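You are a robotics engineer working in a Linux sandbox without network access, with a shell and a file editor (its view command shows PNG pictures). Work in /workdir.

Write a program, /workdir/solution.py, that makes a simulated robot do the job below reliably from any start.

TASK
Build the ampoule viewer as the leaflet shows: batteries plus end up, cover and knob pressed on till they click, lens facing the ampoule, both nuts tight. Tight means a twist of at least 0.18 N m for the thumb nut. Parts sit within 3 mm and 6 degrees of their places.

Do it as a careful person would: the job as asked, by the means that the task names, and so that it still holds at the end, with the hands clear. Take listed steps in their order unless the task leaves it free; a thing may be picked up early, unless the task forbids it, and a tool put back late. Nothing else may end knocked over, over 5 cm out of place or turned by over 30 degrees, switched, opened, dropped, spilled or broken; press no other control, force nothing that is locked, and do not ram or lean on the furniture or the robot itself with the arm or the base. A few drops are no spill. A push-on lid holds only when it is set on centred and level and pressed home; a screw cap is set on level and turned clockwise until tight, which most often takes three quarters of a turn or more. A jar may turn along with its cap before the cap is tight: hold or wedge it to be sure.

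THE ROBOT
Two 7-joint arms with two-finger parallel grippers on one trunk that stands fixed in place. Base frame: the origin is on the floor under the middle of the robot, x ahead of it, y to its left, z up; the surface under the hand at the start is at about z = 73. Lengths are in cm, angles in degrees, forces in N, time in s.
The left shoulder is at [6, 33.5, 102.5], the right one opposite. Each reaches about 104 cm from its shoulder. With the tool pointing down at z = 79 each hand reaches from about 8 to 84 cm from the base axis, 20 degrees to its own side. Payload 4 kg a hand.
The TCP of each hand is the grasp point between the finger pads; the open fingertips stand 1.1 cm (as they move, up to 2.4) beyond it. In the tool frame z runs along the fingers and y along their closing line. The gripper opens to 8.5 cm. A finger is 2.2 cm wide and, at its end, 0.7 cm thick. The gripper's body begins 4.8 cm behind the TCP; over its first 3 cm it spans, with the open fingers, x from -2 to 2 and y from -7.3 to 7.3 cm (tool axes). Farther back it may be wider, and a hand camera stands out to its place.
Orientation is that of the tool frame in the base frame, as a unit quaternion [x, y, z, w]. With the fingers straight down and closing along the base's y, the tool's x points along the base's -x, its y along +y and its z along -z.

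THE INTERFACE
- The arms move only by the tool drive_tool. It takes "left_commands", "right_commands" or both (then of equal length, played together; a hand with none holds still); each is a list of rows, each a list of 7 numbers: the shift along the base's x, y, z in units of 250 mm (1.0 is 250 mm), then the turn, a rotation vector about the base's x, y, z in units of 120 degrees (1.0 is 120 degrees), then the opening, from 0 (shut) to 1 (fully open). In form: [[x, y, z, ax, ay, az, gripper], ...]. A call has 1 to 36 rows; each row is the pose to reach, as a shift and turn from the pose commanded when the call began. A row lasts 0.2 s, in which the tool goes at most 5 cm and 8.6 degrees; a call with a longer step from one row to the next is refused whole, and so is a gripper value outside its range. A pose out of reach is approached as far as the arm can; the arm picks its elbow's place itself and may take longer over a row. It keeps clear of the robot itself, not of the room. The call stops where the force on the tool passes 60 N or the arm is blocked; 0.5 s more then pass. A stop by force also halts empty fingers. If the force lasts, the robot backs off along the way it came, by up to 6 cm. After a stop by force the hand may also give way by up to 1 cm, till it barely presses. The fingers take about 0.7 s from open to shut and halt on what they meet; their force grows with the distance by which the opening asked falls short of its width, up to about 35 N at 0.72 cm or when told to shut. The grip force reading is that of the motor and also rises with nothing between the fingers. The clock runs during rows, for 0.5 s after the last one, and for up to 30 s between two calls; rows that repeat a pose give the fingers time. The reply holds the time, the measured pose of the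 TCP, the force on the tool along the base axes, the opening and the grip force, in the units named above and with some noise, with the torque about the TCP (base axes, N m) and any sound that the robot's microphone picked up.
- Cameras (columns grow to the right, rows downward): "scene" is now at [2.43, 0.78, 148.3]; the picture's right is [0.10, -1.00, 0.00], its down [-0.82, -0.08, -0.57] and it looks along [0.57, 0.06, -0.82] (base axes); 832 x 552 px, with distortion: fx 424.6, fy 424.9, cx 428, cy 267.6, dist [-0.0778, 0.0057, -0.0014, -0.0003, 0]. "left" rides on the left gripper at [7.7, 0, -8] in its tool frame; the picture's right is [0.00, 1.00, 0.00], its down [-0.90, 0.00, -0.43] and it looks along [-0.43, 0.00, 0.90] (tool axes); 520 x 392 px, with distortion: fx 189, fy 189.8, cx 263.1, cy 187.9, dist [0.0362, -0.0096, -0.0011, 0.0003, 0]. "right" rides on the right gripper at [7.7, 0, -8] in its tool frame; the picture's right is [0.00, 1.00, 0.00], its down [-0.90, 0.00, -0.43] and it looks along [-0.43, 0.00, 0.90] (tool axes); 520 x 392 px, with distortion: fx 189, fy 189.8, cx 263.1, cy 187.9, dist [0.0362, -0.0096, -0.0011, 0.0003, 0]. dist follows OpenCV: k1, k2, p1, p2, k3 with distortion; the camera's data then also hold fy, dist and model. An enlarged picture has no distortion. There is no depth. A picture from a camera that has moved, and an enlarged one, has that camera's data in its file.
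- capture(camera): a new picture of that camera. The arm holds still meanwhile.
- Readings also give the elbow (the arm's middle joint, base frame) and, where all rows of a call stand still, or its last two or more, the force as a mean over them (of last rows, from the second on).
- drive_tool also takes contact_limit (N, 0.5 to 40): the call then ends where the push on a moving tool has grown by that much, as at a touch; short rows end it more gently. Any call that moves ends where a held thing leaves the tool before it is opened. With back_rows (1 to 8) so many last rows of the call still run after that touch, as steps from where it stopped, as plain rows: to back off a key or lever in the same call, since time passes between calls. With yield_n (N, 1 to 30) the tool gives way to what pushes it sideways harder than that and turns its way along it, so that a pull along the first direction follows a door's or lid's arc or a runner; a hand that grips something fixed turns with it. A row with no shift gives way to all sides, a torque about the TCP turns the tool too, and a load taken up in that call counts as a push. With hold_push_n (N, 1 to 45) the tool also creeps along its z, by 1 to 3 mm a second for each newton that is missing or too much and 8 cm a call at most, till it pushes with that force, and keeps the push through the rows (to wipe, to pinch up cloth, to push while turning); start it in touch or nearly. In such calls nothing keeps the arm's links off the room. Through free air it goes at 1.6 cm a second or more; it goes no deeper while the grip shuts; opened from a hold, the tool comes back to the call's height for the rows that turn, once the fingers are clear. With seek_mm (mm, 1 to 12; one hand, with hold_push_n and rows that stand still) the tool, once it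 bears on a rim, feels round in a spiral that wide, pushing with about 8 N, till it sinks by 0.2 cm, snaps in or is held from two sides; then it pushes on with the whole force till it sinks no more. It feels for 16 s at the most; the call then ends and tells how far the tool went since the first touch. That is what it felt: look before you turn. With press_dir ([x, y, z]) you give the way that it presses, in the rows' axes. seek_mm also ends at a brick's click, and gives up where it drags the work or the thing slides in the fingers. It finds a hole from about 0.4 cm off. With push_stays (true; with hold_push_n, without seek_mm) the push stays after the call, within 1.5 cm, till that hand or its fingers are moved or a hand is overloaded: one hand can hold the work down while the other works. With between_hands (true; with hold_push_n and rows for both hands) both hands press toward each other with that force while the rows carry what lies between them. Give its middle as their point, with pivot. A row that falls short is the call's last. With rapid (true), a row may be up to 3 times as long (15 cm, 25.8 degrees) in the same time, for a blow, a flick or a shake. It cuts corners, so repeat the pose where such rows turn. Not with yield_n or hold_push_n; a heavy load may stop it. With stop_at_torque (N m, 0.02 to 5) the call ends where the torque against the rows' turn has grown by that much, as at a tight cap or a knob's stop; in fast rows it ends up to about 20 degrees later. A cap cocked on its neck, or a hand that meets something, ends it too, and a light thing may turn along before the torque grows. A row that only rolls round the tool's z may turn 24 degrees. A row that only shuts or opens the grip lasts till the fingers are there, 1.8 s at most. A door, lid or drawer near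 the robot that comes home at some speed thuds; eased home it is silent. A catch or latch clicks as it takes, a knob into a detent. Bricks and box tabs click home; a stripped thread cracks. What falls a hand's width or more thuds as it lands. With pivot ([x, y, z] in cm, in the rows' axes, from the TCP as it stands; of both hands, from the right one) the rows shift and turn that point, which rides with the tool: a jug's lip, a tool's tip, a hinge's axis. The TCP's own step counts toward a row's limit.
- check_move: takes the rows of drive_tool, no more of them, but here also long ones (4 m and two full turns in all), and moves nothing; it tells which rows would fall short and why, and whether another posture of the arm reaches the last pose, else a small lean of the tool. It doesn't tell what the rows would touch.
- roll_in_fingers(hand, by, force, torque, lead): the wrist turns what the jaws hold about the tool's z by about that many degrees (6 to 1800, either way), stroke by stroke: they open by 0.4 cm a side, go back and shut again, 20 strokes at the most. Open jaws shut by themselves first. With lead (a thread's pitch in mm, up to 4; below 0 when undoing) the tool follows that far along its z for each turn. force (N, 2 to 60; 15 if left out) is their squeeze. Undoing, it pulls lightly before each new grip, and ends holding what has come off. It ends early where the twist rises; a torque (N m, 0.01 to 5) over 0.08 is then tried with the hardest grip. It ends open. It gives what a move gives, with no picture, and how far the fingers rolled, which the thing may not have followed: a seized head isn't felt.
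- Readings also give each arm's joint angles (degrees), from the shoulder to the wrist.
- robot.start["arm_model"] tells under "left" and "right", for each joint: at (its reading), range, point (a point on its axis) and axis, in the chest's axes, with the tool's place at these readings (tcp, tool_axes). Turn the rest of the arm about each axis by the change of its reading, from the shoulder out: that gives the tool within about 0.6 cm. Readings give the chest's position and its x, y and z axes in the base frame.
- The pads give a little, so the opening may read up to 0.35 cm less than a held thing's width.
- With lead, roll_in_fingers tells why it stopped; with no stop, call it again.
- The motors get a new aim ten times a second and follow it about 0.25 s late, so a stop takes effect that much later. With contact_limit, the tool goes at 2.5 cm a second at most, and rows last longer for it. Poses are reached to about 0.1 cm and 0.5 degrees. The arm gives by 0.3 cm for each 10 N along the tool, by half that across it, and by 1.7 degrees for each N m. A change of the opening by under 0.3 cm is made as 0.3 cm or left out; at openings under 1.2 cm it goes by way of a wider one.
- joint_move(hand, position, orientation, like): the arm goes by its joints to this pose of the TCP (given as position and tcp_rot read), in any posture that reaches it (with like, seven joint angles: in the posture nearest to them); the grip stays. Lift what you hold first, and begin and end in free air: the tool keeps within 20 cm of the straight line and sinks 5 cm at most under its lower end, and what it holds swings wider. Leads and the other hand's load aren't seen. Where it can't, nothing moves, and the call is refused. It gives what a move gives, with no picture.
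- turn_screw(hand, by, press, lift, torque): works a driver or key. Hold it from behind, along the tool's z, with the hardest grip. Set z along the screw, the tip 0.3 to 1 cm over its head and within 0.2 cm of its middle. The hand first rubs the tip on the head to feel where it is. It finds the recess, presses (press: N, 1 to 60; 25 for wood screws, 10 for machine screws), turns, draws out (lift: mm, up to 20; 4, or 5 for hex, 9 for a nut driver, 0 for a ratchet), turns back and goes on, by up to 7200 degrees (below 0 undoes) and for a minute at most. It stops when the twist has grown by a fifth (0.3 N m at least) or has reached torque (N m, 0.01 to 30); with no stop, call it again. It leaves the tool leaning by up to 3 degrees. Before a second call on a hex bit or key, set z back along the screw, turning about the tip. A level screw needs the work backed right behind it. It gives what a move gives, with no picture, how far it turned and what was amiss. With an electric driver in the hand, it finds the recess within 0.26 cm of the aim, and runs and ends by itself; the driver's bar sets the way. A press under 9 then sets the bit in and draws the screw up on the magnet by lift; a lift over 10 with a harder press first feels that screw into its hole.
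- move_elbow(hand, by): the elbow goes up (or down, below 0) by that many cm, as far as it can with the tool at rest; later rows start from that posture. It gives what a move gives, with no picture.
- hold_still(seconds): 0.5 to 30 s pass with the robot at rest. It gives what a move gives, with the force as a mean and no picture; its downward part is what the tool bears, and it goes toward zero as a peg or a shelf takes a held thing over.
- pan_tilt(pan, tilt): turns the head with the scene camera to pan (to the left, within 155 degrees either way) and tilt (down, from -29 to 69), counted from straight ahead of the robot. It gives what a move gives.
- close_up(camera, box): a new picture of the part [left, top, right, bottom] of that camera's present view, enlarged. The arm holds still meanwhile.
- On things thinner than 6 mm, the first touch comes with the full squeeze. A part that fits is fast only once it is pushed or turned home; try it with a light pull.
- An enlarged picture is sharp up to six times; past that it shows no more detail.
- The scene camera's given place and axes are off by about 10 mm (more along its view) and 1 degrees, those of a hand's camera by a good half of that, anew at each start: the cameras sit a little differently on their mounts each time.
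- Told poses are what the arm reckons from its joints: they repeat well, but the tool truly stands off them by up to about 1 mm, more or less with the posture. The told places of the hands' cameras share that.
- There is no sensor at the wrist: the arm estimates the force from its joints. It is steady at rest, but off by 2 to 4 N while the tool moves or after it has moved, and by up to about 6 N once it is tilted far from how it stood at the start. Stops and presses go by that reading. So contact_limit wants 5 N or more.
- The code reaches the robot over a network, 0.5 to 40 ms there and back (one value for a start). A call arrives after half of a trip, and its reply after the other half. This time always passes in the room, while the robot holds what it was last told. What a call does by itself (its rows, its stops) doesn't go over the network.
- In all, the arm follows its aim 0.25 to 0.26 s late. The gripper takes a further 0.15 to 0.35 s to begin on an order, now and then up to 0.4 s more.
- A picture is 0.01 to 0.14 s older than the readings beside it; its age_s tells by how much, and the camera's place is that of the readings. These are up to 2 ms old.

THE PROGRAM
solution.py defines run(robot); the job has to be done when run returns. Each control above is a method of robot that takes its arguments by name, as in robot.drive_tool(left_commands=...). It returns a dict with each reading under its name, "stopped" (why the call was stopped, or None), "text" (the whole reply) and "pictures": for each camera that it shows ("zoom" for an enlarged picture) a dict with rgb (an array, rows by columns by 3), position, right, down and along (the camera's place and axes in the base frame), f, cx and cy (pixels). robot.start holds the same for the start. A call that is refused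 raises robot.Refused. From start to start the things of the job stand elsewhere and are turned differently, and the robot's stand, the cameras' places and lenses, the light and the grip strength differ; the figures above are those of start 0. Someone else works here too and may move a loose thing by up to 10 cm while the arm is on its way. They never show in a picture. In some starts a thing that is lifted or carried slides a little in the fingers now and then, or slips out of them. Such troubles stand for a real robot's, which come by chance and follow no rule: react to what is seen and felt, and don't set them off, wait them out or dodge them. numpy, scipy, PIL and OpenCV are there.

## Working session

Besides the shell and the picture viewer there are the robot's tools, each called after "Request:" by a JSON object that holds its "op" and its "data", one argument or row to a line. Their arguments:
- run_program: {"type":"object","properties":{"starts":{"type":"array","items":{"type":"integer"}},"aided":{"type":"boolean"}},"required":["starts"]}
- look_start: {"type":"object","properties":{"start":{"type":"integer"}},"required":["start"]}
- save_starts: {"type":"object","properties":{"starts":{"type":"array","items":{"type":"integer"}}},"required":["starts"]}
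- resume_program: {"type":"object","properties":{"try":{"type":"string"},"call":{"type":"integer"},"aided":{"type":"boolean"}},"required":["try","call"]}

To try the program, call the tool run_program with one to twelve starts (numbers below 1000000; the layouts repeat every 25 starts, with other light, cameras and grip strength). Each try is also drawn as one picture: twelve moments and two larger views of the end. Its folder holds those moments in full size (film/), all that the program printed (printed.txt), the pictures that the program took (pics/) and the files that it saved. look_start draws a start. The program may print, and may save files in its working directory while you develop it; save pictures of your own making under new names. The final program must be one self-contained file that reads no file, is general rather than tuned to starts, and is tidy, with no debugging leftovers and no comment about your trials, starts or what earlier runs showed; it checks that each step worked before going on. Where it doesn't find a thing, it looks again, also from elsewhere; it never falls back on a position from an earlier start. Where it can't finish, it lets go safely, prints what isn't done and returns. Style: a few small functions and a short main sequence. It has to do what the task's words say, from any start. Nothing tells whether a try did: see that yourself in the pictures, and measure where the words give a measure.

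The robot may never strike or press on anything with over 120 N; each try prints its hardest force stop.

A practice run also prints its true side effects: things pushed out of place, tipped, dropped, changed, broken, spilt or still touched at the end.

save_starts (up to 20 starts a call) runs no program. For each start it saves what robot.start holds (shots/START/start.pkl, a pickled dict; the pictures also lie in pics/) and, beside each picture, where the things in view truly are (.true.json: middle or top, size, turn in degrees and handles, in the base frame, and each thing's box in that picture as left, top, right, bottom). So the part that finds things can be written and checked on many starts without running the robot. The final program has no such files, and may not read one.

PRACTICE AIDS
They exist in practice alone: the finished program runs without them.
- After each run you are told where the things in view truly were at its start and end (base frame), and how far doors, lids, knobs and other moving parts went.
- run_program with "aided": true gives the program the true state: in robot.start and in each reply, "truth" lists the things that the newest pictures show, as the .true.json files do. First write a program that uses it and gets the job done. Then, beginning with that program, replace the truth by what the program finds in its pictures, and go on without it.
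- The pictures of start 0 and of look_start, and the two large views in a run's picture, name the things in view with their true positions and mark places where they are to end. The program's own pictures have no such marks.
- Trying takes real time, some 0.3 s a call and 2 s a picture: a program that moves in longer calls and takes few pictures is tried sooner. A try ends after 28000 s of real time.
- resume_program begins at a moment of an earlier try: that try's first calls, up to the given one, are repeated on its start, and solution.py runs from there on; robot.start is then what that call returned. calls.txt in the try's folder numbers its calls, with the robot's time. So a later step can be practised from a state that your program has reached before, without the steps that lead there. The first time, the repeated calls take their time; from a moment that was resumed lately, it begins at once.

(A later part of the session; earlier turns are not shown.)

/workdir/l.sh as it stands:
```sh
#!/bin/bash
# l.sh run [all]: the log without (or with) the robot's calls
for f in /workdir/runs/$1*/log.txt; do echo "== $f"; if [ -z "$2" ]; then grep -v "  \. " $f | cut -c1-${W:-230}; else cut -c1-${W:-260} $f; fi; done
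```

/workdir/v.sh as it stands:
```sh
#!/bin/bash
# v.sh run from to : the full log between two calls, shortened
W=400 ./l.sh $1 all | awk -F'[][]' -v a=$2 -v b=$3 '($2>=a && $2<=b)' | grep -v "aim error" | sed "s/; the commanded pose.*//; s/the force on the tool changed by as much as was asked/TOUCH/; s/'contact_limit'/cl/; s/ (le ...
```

```bash
cd /workdir; cp -r src src_017; ls runs | tr '\n' ' '; for s in 33 36 29 30; do echo; echo == $s; W=420 ./l.sh 017_start$s all | grep -E "roll_" | head -12 | sed "s/'hand'.*lead': 1.0}//" | cut -c1-400; done
```

```text
002_start0 003_start1 004_start1 005_start1 006_start1 007_start0 007_start2 007_start8 008_start10 008_start3 008_start4 008_start5 008_start6 008_start7 008_start8 008_start9 009_start1 010_start1 011_start0 011_start1 011_start4 012_start0 013_start1 013_start27 013_start4 013_start9 014_start27 015_start27 016_start25 016_start27 016_start28 016_start30 016_start31 016_start32 017_start26 017_start27 017_start28 017_start29 017_start30 017_start32 017_start33 017_start34 017_start35 017_start36 
== 33
[403]   . roll_ l {'by': 1800, 'force': 15, 'torque': 0.28, 'lead': 1.0}  t 819.3 [58.77, 18.61, 90.04] F [-0.6, -1.0, 0.7] w 3.84 0.1 j7 169.9 fingers rolled: 840.0 / strokes: 6
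[404]   . roll_ l {'by': 1800, 'force': 15, 'torque': 0.28, 'lead': 1.0}  t 878.7 [58.8, 18.59, 89.83] F [0.1, -0.8, 0.7] w 3.84 0.1 j7 169.7 fingers rolled: 720.0 / strokes: 5
[405]   . roll_ l {'by': 1800, 'force': 15, 'torque': 0.28, 'lead': 1.0}  t 951.7 [58.79, 18.64, 89.8] F [0.4, -1.3, 1.3] w 3.84 0.1 j7 48.7 fingers rolled: 630.0 / strokes: 7 / stopped: the twist at the wrist rose to the torque asked for
[406]   . roll_ l {'by': 1800, 'force': 15, 'torque': 0.28, 'lead': 1.0}  t 989.5 [58.79, 18.61, 89.83] F [0.1, -0.7, 0.7] w 3.84 0.0 j7 24.8 fingers rolled: 141.0 / strokes: 5 / stopped: the twist at the wrist rose to the torque asked for
[407]   . roll_ l {'by': 1800, 'force': 15, 'torque': 0.28, 'lead': 1.0}  t 1016.4 [58.81, 18.62, 89.94] F [-0.2, -1.2, 0.0] w 3.84 0.0 j7 50.9 fingers rolled: 87.0 / strokes: 4 / stopped: the twist at the wrist rose to the torque asked for
[408]   . roll_ l {'by': 1800, 'force': 15, 'torque': 0.28, 'lead': 1.0}  t 1072.4 [58.77, 18.54, 89.95] F [0.5, -0.1, 0.8] w 3.88 0.0 j7 -75.3 fingers rolled: 371.0 / strokes: 7 / stopped: the twist at the wrist rose to the torque asked for
[409]   . roll_ l {'by': 1800, 'force': 15, 'torque': 0.28, 'lead': 1.0}  t 1160.2 [58.9, 18.63, 89.92] F [1.2, -0.9, 0.8] w 3.84 0.0 j7 -26.7 fingers rolled: 756.0 / strokes: 9
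[410]   . roll_ l {'by': 1800, 'force': 15, 'torque': 0.28, 'lead': 1.0}  t 1238.8 [58.84, 18.67, 89.96] F [1.5, -0.3, -0.6] w 3.84 0.1 j7 80.4 fingers rolled: 828.0 / strokes: 7

== 36
[383]   . roll_ l {'by': 1800, 'force': 15, 'torque': 0.28, 'lead': 1.0}  t 829.0 [58.79, 18.48, 90.09] F [2.4, 0.6, -1.6] w 3.98 0.2 j7 168.5 fingers rolled: 840.0 / strokes: 6
[384]   . roll_ l {'by': 1800, 'force': 15, 'torque': 0.28, 'lead': 1.0}  t 888.2 [58.77, 18.51, 90.01] F [2.1, 2.4, -3.2] w 3.82 0.1 j7 167.7 fingers rolled: 720.0 / strokes: 5
[385]   . roll_ l {'by': 1800, 'force': 15, 'torque': 0.28, 'lead': 1.0}  t 953.9 [58.74, 18.55, 89.94] F [3.6, 1.9, -1.7] w 3.86 0.0 j7 33.1 fingers rolled: 605.0 / strokes: 6 / stopped: the twist at the wrist rose to the torque asked for
[386]   . roll_ l {'by': 1800, 'force': 15, 'torque': 0.28, 'lead': 1.0}  t 1000.9 [58.77, 18.51, 89.96] F [2.7, 0.4, -1.6] w 3.82 0.1 j7 86.9 fingers rolled: 220.0 / strokes: 7 / stopped: the twist at the wrist rose to the torque asked for
[387]   . roll_ l {'by': 1800, 'force': 15, 'torque': 0.28, 'lead': 1.0}  t 1031.5 [58.77, 18.51, 89.96] F [1.7, 0.3, -0.3] w 3.82 0.0 j7 62.3 fingers rolled: 149.0 / strokes: 4 / stopped: the twist at the wrist rose to the torque asked for
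[388]   . roll_ l {'by': 1800, 'force': 15, 'torque': 0.28, 'lead': 1.0}  t 1087.4 [58.74, 18.49, 90.04] F [2.3, 0.9, 0.6] w 3.82 0.1 j7 64.1 fingers rolled: 219.0 / strokes: 8 / stopped: the twist at the wrist rose to the torque asked for
[389]   . roll_ l {'by': 1800, 'force': 15, 'torque': 0.28, 'lead': 1.0}  t 1117.9 [58.72, 18.56, 90.1] F [1.8, 1.9, -1.3] w 3.82 0.1 j7 65.5 fingers rolled: 179.0 / strokes: 4 / stopped: the twist at the wrist rose to the torque asked for
[390]   . roll_ l {'by': 1800, 'force': 15, 'torque': 0.28, 'lead': 1.0}  t 1148.2 [58.75, 18.45, 90.15] F [2.6, 1.6, -0.6] w 3.82 0.0 j7 66.2 fingers rolled: 179.0 / strokes: 4 / stopped: the twist at the wrist rose to the torque asked for

== 29
[324]   . roll_ l {'by': 1800, 'force': 15, 'torque': 0.28, 'lead': 1.0}  t 676.4 [58.82, 13.48, 90.07] F [2.1, 0.9, -2.6] w 3.92 0.0 j7 160.8 fingers rolled: 820.0 / strokes: 6
[325]   . roll_ l {'by': 1800, 'force': 15, 'torque': 0.28, 'lead': 1.0}  t 748.3 [58.84, 13.46, 89.86] F [-0.6, 1.7, -1.5] w 3.84 0.1 j7 160.8 fingers rolled: 900.0 / strokes: 6
[326]   . roll_ l {'by': 1800, 'force': 15, 'torque': 0.28, 'lead': 1.0}  t 800.8 [58.82, 13.44, 89.85] F [1.5, 1.5, 0.2] w 3.84 0.0 j7 57.9 fingers rolled: 476.0 / strokes: 5 / stopped: the twist at the wrist rose to the torque asked for
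[327]   . roll_ l {'by': 1800, 'force': 15, 'torque': 0.28, 'lead': 1.0}  t 838.5 [58.82, 13.44, 89.85] F [0.1, -0.8, 0.6] w 3.84 0.1 j7 60.7 fingers rolled: 177.0 / strokes: 6 / stopped: the twist at the wrist rose to the torque asked for
[328]   . roll_ l {'by': 1800, 'force': 15, 'torque': 0.28, 'lead': 1.0}  t 881.2 [58.89, 13.41, 89.91] F [0.5, 1.6, -1.3] w 3.87 0.1 j7 12.0 fingers rolled: 301.0 / strokes: 5 / stopped: the twist at the wrist rose to the torque asked for
[329]   . roll_ l {'by': 1800, 'force': 15, 'torque': 0.28, 'lead': 1.0}  t 916.4 [58.79, 13.48, 89.83] F [1.1, -0.7, -2.9] w 3.84 0.0 j7 12.4 fingers rolled: 171.0 / strokes: 5 / stopped: the twist at the wrist rose to the torque asked for
[330]   . roll_ l {'by': 1800, 'force': 15, 'torque': 0.28, 'lead': 1.0}  t 971.9 [58.79, 13.46, 89.85] F [0.5, -0.6, -1.6] w 3.84 0.1 j7 -88.9 fingers rolled: 227.0 / strokes: 7 / stopped: the twist at the wrist rose to the torque asked for
[331]   . roll_ l {'by': 1800, 'force': 15, 'torque': 0.28, 'lead': 1.0}  t 984.9 [58.76, 13.44, 89.86] F [1.2, 0.4, -1.1] w 3.84 0.1 j7 -64.3 fingers rolled: 21.0 / strokes: 2 / stopped: the twist at the wrist rose to the torque asked for
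[351]   . roll_ r {'by': 1800, 'force': 15, 'torque': 0.28, 'lead': 1.0}  t 1083.3 [58.86, -8.47, 90.27] F [-1.3, -1.0, 1.0] w 3.84 0.0 j7 -163.7 fingers rolled: 980.0 / strokes: 6
[352]   . roll_ r {'by': 1800, 'force': 15, 'torque': 0.28, 'lead': 1.0}  t 1142.4 [58.83, -8.49, 89.99] F [-2.3, -1.5, 1.4] w 3.84 0.1 j7 -162.4 fingers rolled: 720.0 / strokes: 5
[353]   . roll_ r {'by': 1800, 'force': 15, 'torque': 0.28, 'lead': 1.0}  t 1195.4 [58.79, -8.49, 89.92] F [-1.1, -1.8, 0.6] w 3.84 0.1 j7 -71.6 fingers rolled: 476.0 / strokes: 5 / stopped: the twist at the wrist rose to the torque asked for
[354]   . roll_ r {'by': 1800, 'force': 15, 'torque': 0.28, 'lead': 1.0}  t 1206.8 [58.78, -8.45, 89.93] F [-2.0, -1.8, -0.3] w 3.84 0.2 j7 -74.8 fingers rolled: 2.0 / strokes: 2 / stopped: the twist at the wrist rose to the torque asked for

== 30
[346]   . roll_ l {'by': 1800, 'force': 15, 'torque': 0.28, 'lead': 1.0}  t 731.2 [58.8, 13.5, 90.2] F [1.1, 0.0, -0.5] w 3.92 0.1 j7 162.6 fingers rolled: 820.0 / strokes: 6
[347]   . roll_ l {'by': 1800, 'force': 15, 'torque': 0.28, 'lead': 1.0}  t 791.4 [58.74, 13.58, 90.0] F [1.4, 0.1, -0.3] w 3.84 0.1 j7 162.1 fingers rolled: 720.0 / strokes: 5
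[348]   . roll_ l {'by': 1800, 'force': 15, 'torque': 0.28, 'lead': 1.0}  t 856.8 [58.78, 13.51, 90.02] F [0.7, -0.6, -0.5] w 3.84 0.0 j7 56.3 fingers rolled: 656.0 / strokes: 6 / stopped: the twist at the wrist rose to the torque asked for
[349]   . roll_ l {'by': 1800, 'force': 15, 'torque': 0.28, 'lead': 1.0}  t 868.8 [58.79, 13.47, 90.05] F [0.4, -0.9, -0.8] w 3.84 0.0 j7 59.9 fingers rolled: 2.0 / strokes: 2 / stopped: the twist at the wrist rose to the torque asked for
[386]   . roll_ r {'by': 1800, 'force': 15, 'torque': 0.28, 'lead': 1.0}  t 996.2 [58.87, -8.57, 90.1] F [1.2, -3.3, 1.1] w 3.92 0.0 j7 -168.4 fingers rolled: 990.0 / strokes: 6
[387]   . roll_ r {'by': 1800, 'force': 15, 'torque': 0.28, 'lead': 1.0}  t 1068.8 [58.95, -8.55, 89.99] F [1.1, -3.3, 1.2] w 3.84 0.1 j7 -161.6 fingers rolled: 890.0 / strokes: 6
[388]   . roll_ r {'by': 1800, 'force': 15, 'torque': 0.28, 'lead': 1.0}  t 1107.7 [58.87, -8.55, 89.98] F [0.7, -1.5, 0.2] w 3.84 0.0 j7 -58.6 fingers rolled: 296.0 / strokes: 4 / stopped: the twist at the wrist rose to the torque asked for
[389]   . roll_ r {'by': 1800, 'force': 15, 'torque': 0.28, 'lead': 1.0}  t 1119.5 [58.84, -8.53, 89.98] F [0.2, -2.8, 1.3] w 3.84 0.0 j7 -62.9 fingers rolled: 2.0 / strokes: 2 / stopped: the twist at the wrist rose to the torque asked for
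```

```bash
cd /workdir; ls runs/017_start33 | grep -v '^k[0-9]' ; cat runs/017_start33/printed.txt | tail -20; grep -n "roll_in" runs/017_start33/calls.txt | head -3 | cut -c1-300; for s in 26 29 30 32 33 34 35 36; do echo == $s; W=420 ./l.sh 017_start$s all | grep -E "roll_|gripped nut" | sed "s/{'by.*lead': 1.0}//; s/F \[.*j7/j7/; s/ \/ stopped: the twist.*/ TORQUE/" | cut -c1-140 | head -24; done
```

```text
calls.txt
film
film.png
log.txt
pics
printed.txt
solution.py
Trouble: the fingers missed the cover.
Trouble: the nut does not get tight.
Trouble: the nut is not where it was seen.
Trouble: the nut does not go home.
Trouble: the nut does not go home.
Trouble: the nut does not go home.
Trouble: the nut does not go home.
Trouble: the nut does not go home.
Trouble: the nut does not go home.
Not fitted: nut, nut
403:403 819.3 s roll_in_fingers
404:404 878.7 s roll_in_fingers
405:405 951.7 s roll_in_fingers
== 26
[341] gripped nut 0.09 34.0 (-0.04 -0.00 -0.05 | -0.0 0.3 -0.0)
[361] gripped nut 0.05 33.3 (-0.00 -0.02 0.01 | -0.2 -0.2 0.0)
[379] gripped nut 0.05 30.6 (-0.00 0.03 0.05 | -0.2 0.2 0.0)
[390]   . roll_ l   t 811.8 [58.85, 13.44, 90.04] j7 160.4 fingers rolled: 820.0 / strokes: 6
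[391]   . roll_ l   t 871.5 [58.8, 13.49, 89.92] j7 160.8 fingers rolled: 720.0 / strokes: 5
[392]   . roll_ l   t 937.2 [58.81, 13.53, 89.75] j7 53.2 fingers rolled: 656.0 / strokes: 6 TORQUE
[393]   . roll_ l   t 948.9 [58.82, 13.52, 89.76] j7 55.6 fingers rolled: 1.0 / strokes: 2 TORQUE
[402] gripped nut 0.09 30.3 (-0.02 -0.02 -0.08 | -0.0 0.1 -0.0)
[413]   . roll_ r   t 1046.9 [58.76, -8.47, 90.09] j7 -169.0 fingers rolled: 990.0 / strokes: 6
[414]   . roll_ r   t 1119.5 [58.81, -8.46, 89.92] j7 -161.7 fingers rolled: 890.0 / strokes: 6
[415]   . roll_ r   t 1159.0 [58.78, -8.5, 89.87] j7 -76.4 fingers rolled: 296.0 / strokes: 4 TORQUE
[416]   . roll_ r   t 1170.7 [58.75, -8.44, 89.88] j7 -79.4 fingers rolled: 1.0 / strokes: 2 TORQUE
== 29
[313] gripped nut 0.04 24.3 (-0.05 0.04 0.06 | 0.4 -0.0 -0.4)
[324]   . roll_ l   t 676.4 [58.82, 13.48, 90.07] j7 160.8 fingers rolled: 820.0 / strokes: 6
[325]   . roll_ l   t 748.3 [58.84, 13.46, 89.86] j7 160.8 fingers rolled: 900.0 / strokes: 6
[326]   . roll_ l   t 800.8 [58.82, 13.44, 89.85] j7 57.9 fingers rolled: 476.0 / strokes: 5 TORQUE
[327]   . roll_ l   t 838.5 [58.82, 13.44, 89.85] j7 60.7 fingers rolled: 177.0 / strokes: 6 TORQUE
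[328]   . roll_ l   t 881.2 [58.89, 13.41, 89.91] j7 12.0 fingers rolled: 301.0 / strokes: 5 TORQUE
[329]   . roll_ l   t 916.4 [58.79, 13.48, 89.83] j7 12.4 fingers rolled: 171.0 / strokes: 5 TORQUE
[330]   . roll_ l   t 971.9 [58.79, 13.46, 89.85] j7 -88.9 fingers rolled: 227.0 / strokes: 7 TORQUE
[331]   . roll_ l   t 984.9 [58.76, 13.44, 89.86] j7 -64.3 fingers rolled: 21.0 / strokes: 2 TORQUE
[340] gripped nut 0.04 24.7 (0.01 -0.02 0.01 | -0.4 -0.1 0.2)
[351]   . roll_ r   t 1083.3 [58.86, -8.47, 90.27] j7 -163.7 fingers rolled: 980.0 / strokes: 6
[352]   . roll_ r   t 1142.4 [58.83, -8.49, 89.99] j7 -162.4 fingers rolled: 720.0 / strokes: 5
[353]   . roll_ r   t 1195.4 [58.79, -8.49, 89.92] j7 -71.6 fingers rolled: 476.0 / strokes: 5 TORQUE
[354]   . roll_ r   t 1206.8 [58.78, -8.45, 89.93] j7 -74.8 fingers rolled: 2.0 / strokes: 2 TORQUE
== 30
[318] gripped nut 0.04 27.1 (-0.00 0.04 -0.06 | -0.2 0.1 0.3)
[335] gripped nut 0.04 24.7 (0.00 -0.04 0.03 | -0.2 -0.2 -0.1)
[346]   . roll_ l   t 731.2 [58.8, 13.5, 90.2] j7 162.6 fingers rolled: 820.0 / strokes: 6
[347]   . roll_ l   t 791.4 [58.74, 13.58, 90.0] j7 162.1 fingers rolled: 720.0 / strokes: 5
[348]   . roll_ l   t 856.8 [58.78, 13.51, 90.02] j7 56.3 fingers rolled: 656.0 / strokes: 6 TORQUE
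[349]   . roll_ l   t 868.8 [58.79, 13.47, 90.05] j7 59.9 fingers rolled: 2.0 / strokes: 2 TORQUE
[359] gripped nut 0.08 26.9 (-0.02 -0.03 -0.07 | -0.1 -0.2 -0.1)
[375] gripped nut 0.08 26.8 (0.03 -0.04 -0.01 | -0.1 0.6 -0.1)
[386]   . roll_ r   t 996.2 [58.87, -8.57, 90.1] j7 -168.4 fingers rolled: 990.0 / strokes: 6
[387]   . roll_ r   t 1068.8 [58.95, -8.55, 89.99] j7 -161.6 fingers rolled: 890.0 / strokes: 6
[388]   . roll_ r   t 1107.7 [58.87, -8.55, 89.98] j7 -58.6 fingers rolled: 296.0 / strokes: 4 TORQUE
[389]   . roll_ r   t 1119.5 [58.84, -8.53, 89.98] j7 -62.9 fingers rolled: 2.0 / strokes: 2 TORQUE
== 32
[340] gripped nut 0.08 36.0 (-0.02 0.01 -0.06 | 0.1 -0.2 0.3)
[351]   . roll_ l   t 757.9 [63.71, 8.44, 90.0] j7 157.3 fingers rolled: 810.0 / strokes: 6
[352]   . roll_ l   t 817.5 [63.72, 8.43, 89.84] j7 156.1 fingers rolled: 720.0 / strokes: 5
[353]   . roll_ l   t 883.8 [63.73, 8.51, 89.75] j7 56.1 fingers rolled: 656.0 / strokes: 6 TORQUE
[354]   . roll_ l   t 895.5 [63.73, 8.5, 89.75] j7 58.4 fingers rolled: 1.0 / strokes: 2 TORQUE
[363] gripped nut 0.03 34.9 (-0.01 -0.02 -0.03 | 0.3 -0.2 -0.2)
[374]   . roll_ r   t 994.4 [63.84, -13.48, 90.07] j7 -158.9 fingers rolled: 980.0 / strokes: 6
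[375]   . roll_ r   t 1066.5 [63.81, -13.49, 89.85] j7 -158.3 fingers rolled: 900.0 / strokes: 6
[376]   . roll_ r   t 1105.9 [63.74, -13.41, 89.7] j7 -57.5 fingers rolled: 296.0 / strokes: 4 TORQUE
[377]   . roll_ r   t 1118.3 [63.76, -13.43, 89.72] j7 -59.4 fingers rolled: 1.0 / strokes: 2 TORQUE
== 33
[366] gripped nut 0.04 22.6 (0.09 0.00 -0.02 | -0.4 0.3 -0.0)
[383] gripped nut 0.08 21.8 (0.06 0.06 -0.02 | -0.3 -0.3 -0.1)
[403]   . roll_ l   t 819.3 [58.77, 18.61, 90.04] j7 169.9 fingers rolled: 840.0 / strokes: 6
[404]   . roll_ l   t 878.7 [58.8, 18.59, 89.83] j7 169.7 fingers rolled: 720.0 / strokes: 5
[405]   . roll_ l   t 951.7 [58.79, 18.64, 89.8] j7 48.7 fingers rolled: 630.0 / strokes: 7 TORQUE
[406]   . roll_ l   t 989.5 [58.79, 18.61, 89.83] j7 24.8 fingers rolled: 141.0 / strokes: 5 TORQUE
[407]   . roll_ l   t 1016.4 [58.81, 18.62, 89.94] j7 50.9 fingers rolled: 87.0 / strokes: 4 TORQUE
[408]   . roll_ l   t 1072.4 [58.77, 18.54, 89.95] j7 -75.3 fingers rolled: 371.0 / strokes: 7 TORQUE
[409]   . roll_ l   t 1160.2 [58.9, 18.63, 89.92] j7 -26.7 fingers rolled: 756.0 / strokes: 9
[410]   . roll_ l   t 1238.8 [58.84, 18.67, 89.96] j7 80.4 fingers rolled: 828.0 / strokes: 7
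[438] gripped nut 0.0 22.3 (0.04 -0.04 0.00 | 0.0 0.1 0.1)
[456] gripped nut 0.08 21.7 (0.07 0.03 -0.03 | -0.4 0.1 0.1)
[589] gripped nut 0.08 23.2 (0.01 0.05 0.02 | -0.3 0.0 -0.2)
[722] gripped nut 0.0 21.5 (0.00 0.04 0.00 | -0.2 -0.1 -0.4)
[855] gripped nut 0.0 20.1 (0.03 -0.04 -0.04 | -0.2 0.1 -0.2)
[988] gripped nut 0.0 20.2 (-0.03 0.04 0.01 | 0.3 -0.1 -0.4)
[1121] gripped nut 0.0 21.1 (0.00 0.01 -0.04 | -0.4 0.4 -0.2)
== 34
[343] gripped nut 0.03 25.5 (-0.06 0.05 0.01 | 0.0 -0.1 -0.2)
[354]   . roll_ l   t 724.1 [58.8, 23.45, 90.16] j7 165.8 fingers rolled: 830.0 / strokes: 6
[355]   . roll_ l   t 796.9 [58.81, 23.46, 89.95] j7 164.5 fingers rolled: 900.0 / strokes: 6
[356]   . roll_ l   t 848.8 [58.77, 23.46, 90.01] j7 43.7 fingers rolled: 450.0 / strokes: 5 TORQUE
[357]   . roll_ l   t 883.6 [58.81, 23.43, 90.02] j7 20.6 fingers rolled: 142.0 / strokes: 5 TORQUE
[358]   . roll_ l   t 895.6 [58.8, 23.44, 90.03] j7 23.1 fingers rolled: 2.0 / strokes: 2 TORQUE
[367] gripped nut 0.09 27.6 (-0.08 -0.01 0.03 | -0.3 0.1 0.1)
[378]   . roll_ r   t 993.4 [58.8, 1.48, 90.28] j7 -167.7 fingers rolled: 990.0 / strokes: 6
[379]   . roll_ r   t 1065.6 [58.82, 1.56, 90.09] j7 -159.6 fingers rolled: 890.0 / strokes: 6
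[380]   . roll_ r   t 1104.9 [58.76, 1.59, 90.02] j7 -58.7 fingers rolled: 296.0 / strokes: 4 TORQUE
[381]   . roll_ r   t 1116.6 [58.71, 1.63, 90.02] j7 -61.9 fingers rolled: 1.0 / strokes: 2 TORQUE
== 35
[321] gripped nut 0.03 29.4 (-0.03 -0.01 0.02 | -0.1 0.1 -0.0)
[332]   . roll_ l   t 706.5 [58.83, 13.58, 89.96] j7 161.7 fingers rolled: 820.0 / strokes: 6
[333]   . roll_ l   t 765.9 [58.81, 13.6, 89.72] j7 160.6 fingers rolled: 720.0 / strokes: 5
[334]   . roll_ l   t 831.4 [58.78, 13.61, 89.47] j7 46.9 fingers rolled: 630.0 / strokes: 6 TORQUE
[335]   . roll_ l   t 843.1 [58.78, 13.6, 89.45] j7 49.0 fingers rolled: 2.0 / strokes: 2 TORQUE
[344] gripped nut 0.09 32.9 (-0.04 -0.03 -0.05 | -0.0 0.3 -0.2)
[355]   . roll_ r   t 939.2 [58.85, -8.49, 90.31] j7 -169.6 fingers rolled: 990.0 / strokes: 6
[356]   . roll_ r   t 1012.0 [58.84, -8.48, 90.12] j7 -161.4 fingers rolled: 890.0 / strokes: 6
[357]   . roll_ r   t 1052.7 [58.84, -8.53, 90.09] j7 -80.3 fingers rolled: 296.0 / strokes: 4 TORQUE
[358]   . roll_ r   t 1064.8 [58.84, -8.55, 90.08] j7 -84.2 fingers rolled: 1.0 / strokes: 2 TORQUE
== 36
[372] gripped nut 0.09 19.0 (0.00 0.06 0.04 | -0.0 0.1 0.2)
[383]   . roll_ l   t 829.0 [58.79, 18.48, 90.09] j7 168.5 fingers rolled: 840.0 / strokes: 6
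[384]   . roll_ l   t 888.2 [58.77, 18.51, 90.01] j7 167.7 fingers rolled: 720.0 / strokes: 5
[385]   . roll_ l   t 953.9 [58.74, 18.55, 89.94] j7 33.1 fingers rolled: 605.0 / strokes: 6 TORQUE
[386]   . roll_ l   t 1000.9 [58.77, 18.51, 89.96] j7 86.9 fingers rolled: 220.0 / strokes: 7 TORQUE
[387]   . roll_ l   t 1031.5 [58.77, 18.51, 89.96] j7 62.3 fingers rolled: 149.0 / strokes: 4 TORQUE
[388]   . roll_ l   t 1087.4 [58.74, 18.49, 90.04] j7 64.1 fingers rolled: 219.0 / strokes: 8 TORQUE
[389]   . roll_ l   t 1117.9 [58.72, 18.56, 90.1] j7 65.5 fingers rolled: 179.0 / strokes: 4 TORQUE
[390]   . roll_ l   t 1148.2 [58.75, 18.45, 90.15] j7 66.2 fingers rolled: 179.0 / strokes: 4 TORQUE
[417] gripped nut 0.05 18.7 (0.06 0.01 0.06 | 0.1 0.1 -0.1)
[550] gripped nut 0.02 18.1 (-0.00 -0.02 0.06 | 0.1 0.1 -0.1)
[683] gripped nut 0.02 18.0 (-0.04 0.03 0.05 | 0.1 0.3 0.2)
[816] gripped nut 0.02 18.4 (0.00 -0.02 -0.03 | 0.2 -0.1 -0.0)
[949] gripped nut 0.02 18.5 (-0.06 -0.02 0.05 | -0.2 -0.1 -0.4)
[1082] gripped nut 0.02 18.4 (0.04 -0.01 0.06 | -0.1 -0.4 0.2)
```

```bash
cd /workdir; for f in runs/01[1-7]*/log.txt; do grep -n -E "stopped: .*(left the|leaves|slip)|thud" $f | sed "s#^#$(basename $(dirname $f)) #" | sed 's/; the commanded pose.*\/ heard/ heard/' | cut -c1-230; done; echo; grep -h TROUBLE runs/01[1-7]*/log.txt | sed 's/^\[[0-9]*\] //' | sort | uniq -c | sort -rn
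```

```text
017_start26 220:[204]   . drive l  16r t 418.0 [45.12, 8.26, 93.79] F [-1.6, -1.3, 1.9] w 3.33 0.0 j7 43.8 heard: thud / stopped in row 11 (left hand): the held thing left the tool; the commanded pose is now the measured one
017_start28 48:[54]   . drive r  18r t 124.4 [61.99, -10.09, 102.31] F [2.2, 0.2, -2.0] w 1.44 0.0 j7 148.2 heard: thud / stopped in row 15 (right hand): the held thing left the tool; the commanded pose is now the measured one
017_start28 78:[86]   . drive r {'contact_limit': 8} 25r t 195.4 [63.31, -13.52, 94.79] F [0.6, -1.4, -1.9] w 1.44 0.1 j7 137.7 heard: thud / stopped in row 9 (right hand): the held thing left the tool; the commanded pose is now t
017_start33 225:[208]   . drive l  20r t 404.8 [38.23, -14.34, 93.22] F [-0.5, -0.4, -0.2] w 3.28 0.0 j7 88.6 heard: thud / stopped in row 5 (left hand): the held thing left the tool; the commanded pose is now the measured one

     15 TROUBLE no hand can take the cover
     12 TROUBLE the nut does not go home
      8 TROUBLE the post does not go home
      7 TROUBLE the left arm was held up on its way
      7 TROUBLE no hand can take the cup
      4 TROUBLE the right arm was held up on its way
      4 TROUBLE the fingers met something at the nut
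      4 TROUBLE the cup does not go home
      4 TROUBLE the battery is not where it was seen
      3 TROUBLE the fingers missed the battery
      3 TROUBLE no white panel is to be seen
      2 TROUBLE the white panel is no longer where it was seen
      2 TROUBLE the post is not where it was seen
      2 TROUBLE the nut is not where it was seen
      2 TROUBLE the nut does not get tight
      2 TROUBLE the cup is not where it was seen
      1 TROUBLE the white panel is not where it was seen
      1 TROUBLE the white panel does not go home
      1 TROUBLE the stalk is not where it was seen
      1 TROUBLE the post slipped out of the fingers
      1 TROUBLE the nut slipped out of the fingers
      1 TROUBLE the fingers missed the cover
      1 TROUBLE the cover slipped out of the fingers
      1 TROUBLE the battery slipped out of the fingers
      1 TROUBLE the bar is not where it was seen
      1 TROUBLE no knob is to be seen
      1 TROUBLE no cover is to be seen
      1 TROUBLE no bar is to be seen
```

```bash
cd /workdir; for f in runs/01[1-7]*/log.txt; do grep -n -E "held thing|thud|slipped" $f | sed "s#^#$(basename $(dirname $f)) #" | sed 's/; the commanded pose.*//' | cut -c1-200; done; echo; for f in runs/01[67]*/log.txt; do echo $(basename $(dirname $f)) $(grep -E "SLID|TROUBLE" $f | head -14 | sed -E 's/\] hold ([a-z ]+)[A-Z]* \([^ ]+ [^ ]+ ([^ ]+) .*/]\1\2/; s/TROUBLE/T:/' | tr '\n' ';' | cut -c1-420); done
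```

```text
013_start4 173:[154]   . drive l  5r t 310.1 [56.49, 20.91, 81.96] F [-1.1, -0.9, -0.6] w 1.64 0.0 j7 91.9 stopped in row 5 (left hand): the held thing left the tool
016_start27 27:[36]   . drive l  5r t 96.7 [36.11, 38.08, 87.77] F [-0.8, -0.8, -0.9] w 1.04 0.1 j7 68.5 stopped in row 5 (left hand): the held thing left the tool
016_start27 40:[53]   . drive l  5r t 140.3 [36.18, 38.13, 87.86] F [-0.5, -2.6, -2.6] w 1.04 0.1 j7 66.4 stopped in row 5 (left hand): the held thing left the tool
016_start27 77:[88]   . drive l  5r t 218.4 [41.31, 28.22, 87.78] F [-1.5, 0.2, -2.6] w 1.04 0.1 j7 45.3 stopped in row 5 (left hand): the held thing left the tool
016_start30 566:[452]   . drive r  5r t 888.4 [37.02, 2.49, 77.86] F [-0.3, -4.4, 1.8] w 1.6 0.1 j7 82.2 stopped in row 5 (right hand): the held thing left the tool
017_start26 220:[204]   . drive l  16r t 418.0 [45.12, 8.26, 93.79] F [-1.6, -1.3, 1.9] w 3.33 0.0 j7 43.8 heard: thud / stopped in row 11 (left hand): the held thing left the tool
017_start26 227:[210] TROUBLE the cover slipped out of the fingers
017_start26 379:[344]   . drive r  32r t 664.8 [77.06, -25.29, 91.56] F [-0.4, 0.3, -0.5] w 1.55 0.1 j7 -114.5 stopped in row 5 (right hand): the held thing left the tool
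017_start26 380:[344] TROUBLE the nut slipped out of the fingers
017_start28 48:[54]   . drive r  18r t 124.4 [61.99, -10.09, 102.31] F [2.2, 0.2, -2.0] w 1.44 0.0 j7 148.2 heard: thud / stopped in row 15 (right hand): the held thing left the tool
017_start28 55:[60] TROUBLE the post slipped out of the fingers
017_start28 78:[86]   . drive r {'contact_limit': 8} 25r t 195.4 [63.31, -13.52, 94.79] F [0.6, -1.4, -1.9] w 1.44 0.1 j7 137.7 heard: thud / stopped in row 9 (right hand): the held thing left the too
017_start33 128:[122]   . drive l {'contact_limit': 8} 19r t 235.6 [58.77, 2.03, 91.37] F [0.8, -0.6, 1.0] w 0.0 20.9 j7 57.5 stopped in row 9 (left hand): the held thing left the tool
017_start33 225:[208]   . drive l  20r t 404.8 [38.23, -14.34, 93.22] F [-0.5, -0.4, -0.2] w 3.28 0.0 j7 88.6 heard: thud / stopped in row 5 (left hand): the held thing left the tool
017_start34 145:[142]   . drive l  5r t 285.5 [44.53, 48.96, 81.84] F [-1.0, 0.8, -0.7] w 1.44 0.1 j7 104.4 stopped in row 5 (left hand): the held thing left the tool
017_start34 146:[142] TROUBLE the battery slipped out of the fingers

016_start25
016_start27 [36] T: the left arm was held up on its way;[53] T: the left arm was held up on its way;[88] T: the left arm was held up on its way;[161] T: the left arm was held up on its way;[364]ampoule firm0.00;[400]bar firm0.03;
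016_start28 [119]black panel firm0.00;[139]white panel firm0.00;[298] T: the white panel does not go home;[318] T: the white panel is not where it was seen;[365] T: no white panel is to be seen;[412] T: no white panel is to be seen;[459] T: no white panel is to be seen;
016_start30 [32] T: the stalk is not where it was seen;[137]post firm0.00;[173]post firm0.00;[331]stalk firm-0.00;[339]stalk firm0.00;[348]stalk firm-0.00;[359] T: the cup is not where it was seen;[452] T: the right arm was held up on its way;
016_start31 [176]knob firm-0.00;
016_start32 [156] T: the fingers missed the battery;[167] T: the battery is not where it was seen;[189] T: the battery is not where it was seen;[211] T: the battery is not where it was seen;[233] T: the battery is not where it was seen;
017_start26 [210] T: the cover slipped out of the fingers;[344] T: the nut slipped out of the fingers;
017_start27 [182]knob 0.21;[202]cover -0.53;[235] T: the cup is not where it was seen;[245] T: no hand can take the cup;[253] T: no hand can take the cup;[261] T: no hand can take the cup;[269] T: no hand can take the cup;[277] T: no hand can take the cup;[285] T: no hand can take the cup;[293] T: no hand can take the cup;
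017_start28 [60] T: the post slipped out of the fingers;[106]post -0.42;[124]post -0.34;[235] T: the post does not go home;[274]post -0.32;[402] T: the post does not go home;[431]post -0.39;[560] T: the post does not go home;[704]post -0.20;[717] T: the post does not go home;[746]post -0.25;[822]post -0.22;[851]post -0.35;[875] T: the post does not go home;
017_start29
017_start30 [203]cover -0.54;[300]bar -0.28;
017_start32 [97]black panel -0.64;
017_start33 [216] T: the fingers missed the cover;[412] T: the nut does not get tight;[423] T: the nut is not where it was seen;[566] T: the nut does not go home;[699] T: the nut does not go home;[832] T: the nut does not go home;[931]nut -0.38;[965] T: the nut does not go home;[1098] T: the nut does not go home;[1231] T: the nut does not go home;
017_start34 [142] T: the battery slipped out of the fingers;[298]lens -1.00;[305]lens 0.16;
017_start35 [119]white panel -2.40;
017_start36 [297] T: the bar is not where it was seen;[338] T: no bar is to be seen;[392] T: the nut does not get tight;[403] T: the nut is not where it was seen;[527] T: the nut does not go home;[530]nut -0.26;[554]nut -0.28;[660] T: the nut does not go home;[793] T: the nut does not go home;[796]nut -0.16;[926] T: the nut does not go home;[1059] T: the nut does not go home;[1192] T: the nut does not go home;
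```

```bash
cd /workdir; W=330 ./v.sh 017_start26 196 228 | grep -v "aim\|close" | cut -c1-330; echo; W=330 ./v.sh 017_start33 200 232 | cut -c1-330
```

```text
[196]  r  26r t 401.8 [26.04, -70.14, 104.04] F [-0.5, 0.1, -0.9] w 3.2 0.1 j7 132.2 
[197]  l  27r t 407.7 [33.22, 0.75, 81.84] F [-1.1, -0.1, 2.0] w 5.71 0.1 j7 19.9 
[198] inspect cover (33.20 0.97 73.00 | 86.9 -0.0 0.0) -> (33.26 0.94 72.99 | 86.8 0.0 0.0) 0.889 [0.89, 0.88]
[199]  l  4r t 409.6 [33.27, 0.9, 79.42] F [-1.8, 0.1, 2.0] w 5.71 0.1 j7 18.5 
[200]  l {cl: 8} 8r t 411.7 [33.32, 0.82, 75.83] F [-1.0, -0.5, 3.0] w 5.71 0.0 j7 16.2 
[201]  l  4r t 413.9 [33.32, 0.82, 75.84] F [-1.0, -0.5, 3.0] w 4.19 37.1 j7 16.2 
[201] gripped cover 0.01 37.1 (-0.00 0.04 -0.04 | 0.1 0.0 -0.0)
[202] hold cover S (0.08 0.01 -0.02 | 0.3 0.2 0.0) 0.75 0.86 
[203]  l  5r t 415.5 [33.3, 0.79, 78.88] F [-1.6, -0.4, 1.4] w 4.19 37.3 j7 18.2 
[204]  l  16r t 418.0 [45.12, 8.26, 93.79] F [-1.6, -1.3, 1.9] w 3.33 0.0 j7 43.8 heard: thud / stopped in row 11: the held thing left the tool
[205]  l  4r t 419.6 [45.12, 8.23, 93.81] F [-1.0, -1.1, 1.3] w 5.21 0.0 j7 43.8 
[206]  l  5r t 421.1 [45.13, 8.25, 98.29] F [-1.6, 0.0, 0.8] w 5.21 0.0 j7 45.5 
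[207] SEATED cover (-0.02 0.00 -0.04 | 1.1 -1.1 1.6) rate 0.191
[208]  l  2r t 422.1 [45.06, 8.31, 101.29] F [-0.7, -1.1, 0.9] w 5.21 0.1 j7 46.5 
[209] SEATED cover (-0.06 -0.13 -0.01 | 0.2 -0.5 0.2) rate 0.214
[210]  l  2r t 423.1 [45.09, 8.26, 104.31] F [-1.3, -1.1, 0.8] w 5.21 0.0 j7 47.3 
[210] TROUBLE the cover slipped out of the fingers
[212]  l  20r t 427.8 [26.0, 69.97, 103.9] F [0.1, -1.4, 2.2] w 5.21 0.2 j7 133.4 
[219] survey cover 38.0,5.9,73.0 152 r97; bar 66.6,30.4,73.0 -89 r92; lens 62.6,-29.7,73.0 99 r87; nut 77.3,-24.7,73.0 0 r85; cup 68.1,-18.4,73.0 0 r85; vial 50.2,-41.6,73.0 0 r82; vial 56.8,-41.4,73.0 0 r82; nut 64.5,-13.0,73.0 0 r81; block 40.3,-24.4,73.0 82 r81; vial 69.4,-41.4,73.0 0 r80; vial 63.1,-41.4,73.0 0 r78; stalk 63
[219] plan cover right cost 2.022 w 4.18 (37.98 5.86 75.92 | 152.6 -0.0 -180.0) (49.69 11.43 80.48 | 90.1 0.0 -180.0)
[220]  r  29r t 455.7 [38.0, 5.79, 81.99] F [-1.0, 0.8, 0.4] w 5.68 0.0 j7 74.7 
[221] inspect cover (37.98 5.86 73.00 | 152.6 -0.0 0.0) -> (38.00 5.95 72.97 | 152.4 -0.0 0.0) 0.923 [0.92, 0.92]
[222]  r  4r t 457.5 [38.08, 5.82, 79.48] F [-0.1, 0.5, 0.0] w 5.68 0.1 j7 73.5 
[223]  r {cl: 8} 8r t 459.6 [38.05, 5.89, 76.0] F [-0.2, -0.5, 2.2] w 5.68 0.1 j7 71.8 
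[224]  r  4r t 461.5 [38.05, 5.88, 76.02] F [-0.2, -0.5, 2.1] w 4.19 37.4 j7 71.8 
[224] gripped cover 0.01 37.4 (-0.00 -0.01 0.05 | -0.2 -0.2 -0.1)
[225] hold cover S (0.05 0.09 -0.04 | -0.2 -0.1 0.0) 0.68 0.88 
[226]  r  5r t 463.1 [38.07, 5.9, 79.0] F [-1.1, 0.3, -1.4] w 4.19 37.4 j7 73.3 
[227]  r  19r t 467.4 [49.65, 11.36, 87.42] F [-2.0, -0.3, 0.3] w 4.19 37.8 j7 34.0 
[228] hold cover  (0.01 0.01 -0.02 | 0.0 -0.2 -0.1) 0.95 0.9 

[200]  r  27r t 389.3 [25.99, -69.87, 104.02] F [-1.6, -0.5, -0.8] w 3.16 0.2 j7 144.6 
[201]  l  31r t 396.0 [38.25, -14.46, 81.9] F [1.2, -1.3, 0.2] w 5.68 0.0 j7 85.6 
[202] inspect cover (38.24 -14.50 73.00 | 26.2 0.0 0.0) -> (38.26 -14.42 72.97 | 26.1 0.0 0.0) 0.975 [0.97, 0.97]
[203]  l  4r t 397.8 [38.25, -14.31, 79.45] F [0.7, -0.5, -1.2] w 5.68 0.1 j7 84.7 
[204]  l {cl: 8} 8r t 399.9 [38.3, -14.33, 75.84] F [0.3, -1.4, 0.9] w 5.68 0.2 j7 84.7 
[205]  l  4r t 401.6 [38.29, -14.34, 75.85] F [0.3, -1.4, 1.1] w 4.2 22.3 j7 84.7 
[205] gripped cover 0.02 22.3 (0.03 0.01 -0.06 | -0.3 -0.2 -0.1)
[206] hold cover S (0.02 0.01 -0.03 | 0.1 0.2 0.2) 0.97 0.95 
[207]  l  5r t 403.3 [38.26, -14.34, 78.85] F [0.0, -0.9, -0.8] w 4.2 21.6 j7 86.2 
[208]  l  20r t 404.8 [38.23, -14.34, 93.22] F [-0.5, -0.4, -0.2] w 3.28 0.0 j7 88.6 heard: thud / stopped in row 5: the held thing left the tool
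[209]  l  4r t 406.7 [38.23, -14.35, 93.23] F [-0.5, -0.3, 0.0] w 5.16 0.1 j7 88.6 
[210]  l  5r t 408.2 [38.15, -14.37, 97.72] F [0.3, -0.8, -0.6] w 5.16 0.0 j7 89.3 
[211] SEATED cover (0.03 -0.05 0.06 | 1.2 0.1 0.1) rate 0.0
[212]  l  2r t 409.2 [38.16, -14.31, 100.68] F [-1.1, -1.8, 0.3] w 5.16 0.1 j7 89.9 
[213] SEATED cover (0.01 -0.13 0.09 | 0.1 0.0 0.1) rate 0.511
[214]  l  14r t 412.6 [49.85, 16.38, 83.98] F [1.4, -0.6, 0.7] w 5.16 0.0 j7 65.9 
[215]  l {cl: 8} 8r t 414.7 [49.81, 16.35, 80.46] F [-0.4, -0.5, 1.7] w 5.16 0.1 j7 65.3 
[216]  l  4r t 416.4 [49.8, 16.35, 80.46] F [-0.8, -0.3, 1.1] w 3.28 0.1 j7 65.0 
[216] gripped cover -0.9 0.1 (-0.03 0.00 -0.00 | -0.1 0.2 -0.2)
[216] TROUBLE the fingers missed the cover
[218]  l  24r t 421.7 [26.02, 70.11, 103.99] F [-0.1, -1.4, 0.6] w 3.28 0.1 j7 138.7 
[225] survey cover 38.7,-14.1,73.0 29 r98; cup 74.1,-3.1,73.0 0 r91; bar 55.6,36.2,73.0 -77 r90; vial 56.8,-36.6,73.0 0 r85; block 52.8,-19.0,73.0 91 r83; vial 50.2,-36.8,73.0 0 r82; vial 69.4,-36.7,73.0 0 r82; nut 61.3,-31.0,73.0 0 r82; nut 62.8,-14.4,73.0 0 r81; vial 63.1,-36.7,73.0 0 r81; stalk 71.2,-10.5,73.0 0 r79; ampoule 
[225] plan cover left cost 1.919 w 4.18 (38.72 -14.12 75.92 | -150.4 -0.0 180.0) (49.77 16.23 80.48 | -90.0 -0.0 180.0)
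[226]  l  31r t 447.6 [38.69, -13.98, 81.9] F [0.7, -1.2, 1.5] w 5.68 0.0 j7 78.6 
[227] inspect cover (38.72 -14.12 73.00 | 29.6 0.0 0.0) -> (38.75 -14.01 72.98 | 29.4 0.0 0.0) 0.929 [0.91, 0.93]
[228]  l  4r t 449.5 [38.71, -14.04, 79.38] F [-0.2, 0.8, 0.9] w 5.68 0.1 j7 77.5 
[229]  l {cl: 8} 8r t 451.6 [38.75, -13.99, 75.78] F [1.2, -0.3, 1.1] w 5.68 0.0 j7 77.3 
[230]  l  4r t 453.5 [38.76, -13.94, 75.85] F [1.5, -1.0, 1.6] w 4.2 21.4 j7 77.3 
[230] gripped cover 0.02 21.4 (0.02 -0.01 -0.01 | -0.4 -0.1 0.0)
[231] hold cover S (0.04 0.01 -0.02 | 0.2 0.1 -0.0) 0.97 0.94 
[232]  l  5r t 455.2 [38.8, -13.97, 78.85] F [-0.4, -1.2, -0.3] w 4.2 21.4 j7 78.1 
```

```bash
cd /workdir; W=250 ./v.sh 017_start28 44 70 | cut -c1-250; W=250 ./v.sh 016_start27 30 56 | cut -c1-200
```

```text
[44]  r {cl: 8} 5r t 103.7 [41.75, -12.36, 78.28] F [1.5, 0.2, -1.1] w 4.97 23.9 j7 57.0 stopped in row 4: TOUCH
[44] stopped lens (0.02 -0.08 0.04 | -0.0 -0.1 -0.2)
[45]  r  4r t 105.4 [41.77, -12.45, 78.3] F [2.3, 0.1, -1.0] w 5.96 0.1 j7 57.1 
[46]  r  5r t 106.9 [41.69, -12.45, 82.79] F [1.6, 0.9, -2.3] w 5.96 0.1 j7 57.3 
[46] plan post right cost 3.633 w 2.38 (57.03 17.29 84.98 | -161.0 10.0 -180.0) (63.50 -13.56 85.38 | -180.0 10.0 -180.0)
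[47]  r  23r t 112.5 [58.46, 13.61, 90.95] F [1.2, 0.4, -1.2] w 3.83 0.1 j7 145.0 
[48] inspect post (57.24 17.36 73.80 | 109.0 0.0 -0.0) -> (57.28 17.35 73.76 | 105.2 0.0 -0.0) 0.693 [0.69, 0.58, 0.32, 0.34]
[49]  r  5r t 115.4 [57.15, 17.45, 88.61] F [0.3, -1.7, -0.4] w 3.83 0.0 j7 138.9 
[50]  r {cl: 8} 8r t 117.5 [57.06, 17.42, 84.95] F [0.6, 0.0, -0.1] w 3.83 0.1 j7 137.4 
[51]  r  4r t 119.2 [57.08, 17.4, 85.0] F [0.3, -0.3, 0.7] w 2.39 26.2 j7 137.7 
[51] gripped post 0.01 26.2 (-0.03 -0.02 -0.01 | 0.3 0.2 0.1)
[52] hold post S (0.10 0.02 0.01 | -0.0 0.0 -0.0) 0.57 0.81 
[53]  r  5r t 120.9 [57.05, 17.44, 87.93] F [1.4, 0.0, -2.6] w 2.39 26.1 j7 138.8 
[54]  r  18r t 124.4 [61.99, -10.09, 102.31] F [2.2, 0.2, -2.0] w 1.44 0.0 j7 148.2 heard: thud / stopped in row 15: the held thing left the tool
[55]  r  4r t 126.1 [61.99, -10.07, 102.31] F [2.6, 1.2, -2.0] w 3.37 0.1 j7 148.1 
[56]  r  5r t 127.6 [61.92, -10.03, 106.82] F [0.1, 0.1, -1.4] w 3.37 0.1 j7 149.7 
[57] SEATED post (-0.07 -0.02 -0.01 | -0.7 -0.6 0.2) rate 0.112
[58]  r  2r t 128.7 [61.91, -10.05, 109.88] F [1.1, -0.2, -2.1] w 3.37 0.1 j7 150.7 
[59] SEATED post (-0.06 -0.02 -0.01 | -1.2 -0.7 0.2) rate 0.111
[60]  r  2r t 129.7 [61.94, -10.1, 112.83] F [1.2, -0.7, -2.2] w 3.37 0.1 j7 152.0 
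[60] TROUBLE the post slipped out of the fingers
[62]  r  22r t 134.6 [26.08, -69.9, 104.05] F [1.5, -0.3, -0.8] w 3.31 0.0 j7 135.2 
[69] survey knob 71.4,-13.9,73.0 0 r97; bar 75.3,31.7,73.0 158 r97; cover 40.5,-0.7,73.0 46 r96; nut 33.2,-35.0,73.0 0 r94; lens 41.7,-12.5,73.0 0 r91; white panel 71.2,-5.4,73.7 94 r89; cup 63.2,-23.8,73.0 0 r88; nut 80.6,-18.9,73.0 0 r86; vial 55.2
[69] plan post right cost 3.427 w 2.38 (57.15 17.32 84.95 | -164.6 10.0 -180.0) (63.50 -13.56 85.38 | -180.0 10.0 -180.0)
[70]  r  29r t 169.6 [58.21, 13.65, 90.95] F [1.2, -0.1, -2.8] w 3.83 0.0 j7 139.4 
[30] survey knob 45.1,-23.5,73.0 0 r97; nut 32.0,-6.9,73.0 0 r93; nut 35.5,9.7,73.0 0 r92; vial 50.3,-36.9,73.0 0 r87; vial 56.9,-36.8,73.0 0 r87; cover 70.6,-15.8,73.0 141 r87; block 52.9,-20.8,73.0 
[30] plan post left cost 1.279 w 1.98 (36.26 37.94 84.83 | -55.2 0.0 -180.0) (58.89 -3.65 85.24 | -90.1 -0.1 180.0)
[31]  l  14r t 88.6 [32.98, 35.58, 90.81] F [0.3, -2.3, 1.0] w 3.44 0.1 j7 59.2 
[32] inspect post (36.26 37.94 73.80 | 124.8 -0.0 -0.0) -> (36.16 38.10 73.78 | 118.2 -0.0 -0.0) 0.766 [0.77, 0.69, 0.34, 0.22]
[33]  l  5r t 91.4 [36.16, 38.21, 88.31] F [0.9, -1.4, -0.3] w 3.44 0.1 j7 69.2 
[34]  l {cl: 8} 8r t 93.5 [36.02, 38.12, 84.78] F [-0.5, 0.1, 0.5] w 3.44 0.1 j7 68.0 
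[35]  l  4r t 95.2 [36.03, 38.12, 84.76] F [0.0, 0.3, -0.1] w 2.0 22.8 j7 67.8 
[35] gripped post 0.02 22.8 (0.01 -0.06 -0.01 | 0.2 0.1 -0.4)
[36]  l  5r t 96.7 [36.11, 38.08, 87.77] F [-0.8, -0.8, -0.9] w 1.04 0.1 j7 68.5 stopped in row 5: the held thing left the tool
[36] TROUBLE the left arm was held up on its way
[38]  l  4r t 98.4 [36.1, 38.09, 87.77] F [-0.8, -0.8, -0.9] w 2.04 0.1 j7 68.5 
[39]  l  5r t 99.9 [36.08, 38.09, 92.22] F [-0.7, -1.6, -1.5] w 2.04 0.1 j7 69.5 
[40]  l  14r t 103.3 [25.92, 70.07, 104.03] F [0.4, -2.5, -1.8] w 2.04 0.1 j7 135.8 
[47] survey knob 45.1,-23.5,73.0 0 r97; nut 32.0,-6.9,73.0 0 r93; nut 35.5,9.7,73.0 0 r92; vial 50.3,-36.9,73.0 0 r87; vial 56.9,-36.8,73.0 0 r87; cover 70.6,-15.8,73.0 141 r87; block 52.9,-20.8,73.0 
[47] plan post left cost 1.28 w 1.98 (36.25 37.97 84.83 | -55.0 0.0 -180.0) (58.89 -3.65 85.24 | -90.1 -0.1 180.0)
[48]  l  14r t 132.2 [32.94, 35.67, 90.7] F [-0.2, -0.4, -0.6] w 3.44 0.0 j7 59.2 
[49] inspect post (36.25 37.97 73.80 | 125.0 -0.0 -0.0) -> (36.16 38.09 73.77 | 119.9 -0.0 -0.0) 0.81 [0.81, 0.73, 0.09, 0.3]
[50]  l  5r t 135.0 [36.11, 38.14, 88.27] F [-0.3, -0.7, -1.0] w 3.44 0.1 j7 66.2 
[51]  l {cl: 8} 7r t 136.9 [36.14, 38.13, 84.84] F [-0.9, -3.1, -1.5] w 3.44 0.1 j7 65.3 
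[52]  l  4r t 138.7 [36.15, 38.13, 84.85] F [-0.8, -3.0, -1.3] w 2.0 23.3 j7 65.3 
[52] gripped post 0.02 23.3 (-0.04 0.01 0.08 | -0.1 0.1 0.1)
[53]  l  5r t 140.3 [36.18, 38.13, 87.86] F [-0.5, -2.6, -2.6] w 1.04 0.1 j7 66.4 stopped in row 5: the held thing left the tool
[53] TROUBLE the left arm was held up on its way
[55]  l  4r t 142.0 [36.17, 38.13, 87.86] F [-0.5, -2.5, -2.5] w 2.04 0.0 j7 66.4 
[56]  l  5r t 143.5 [36.14, 38.1, 92.37] F [-0.3, 0.3, -3.3] w 2.04 0.1 j7 67.8 
```

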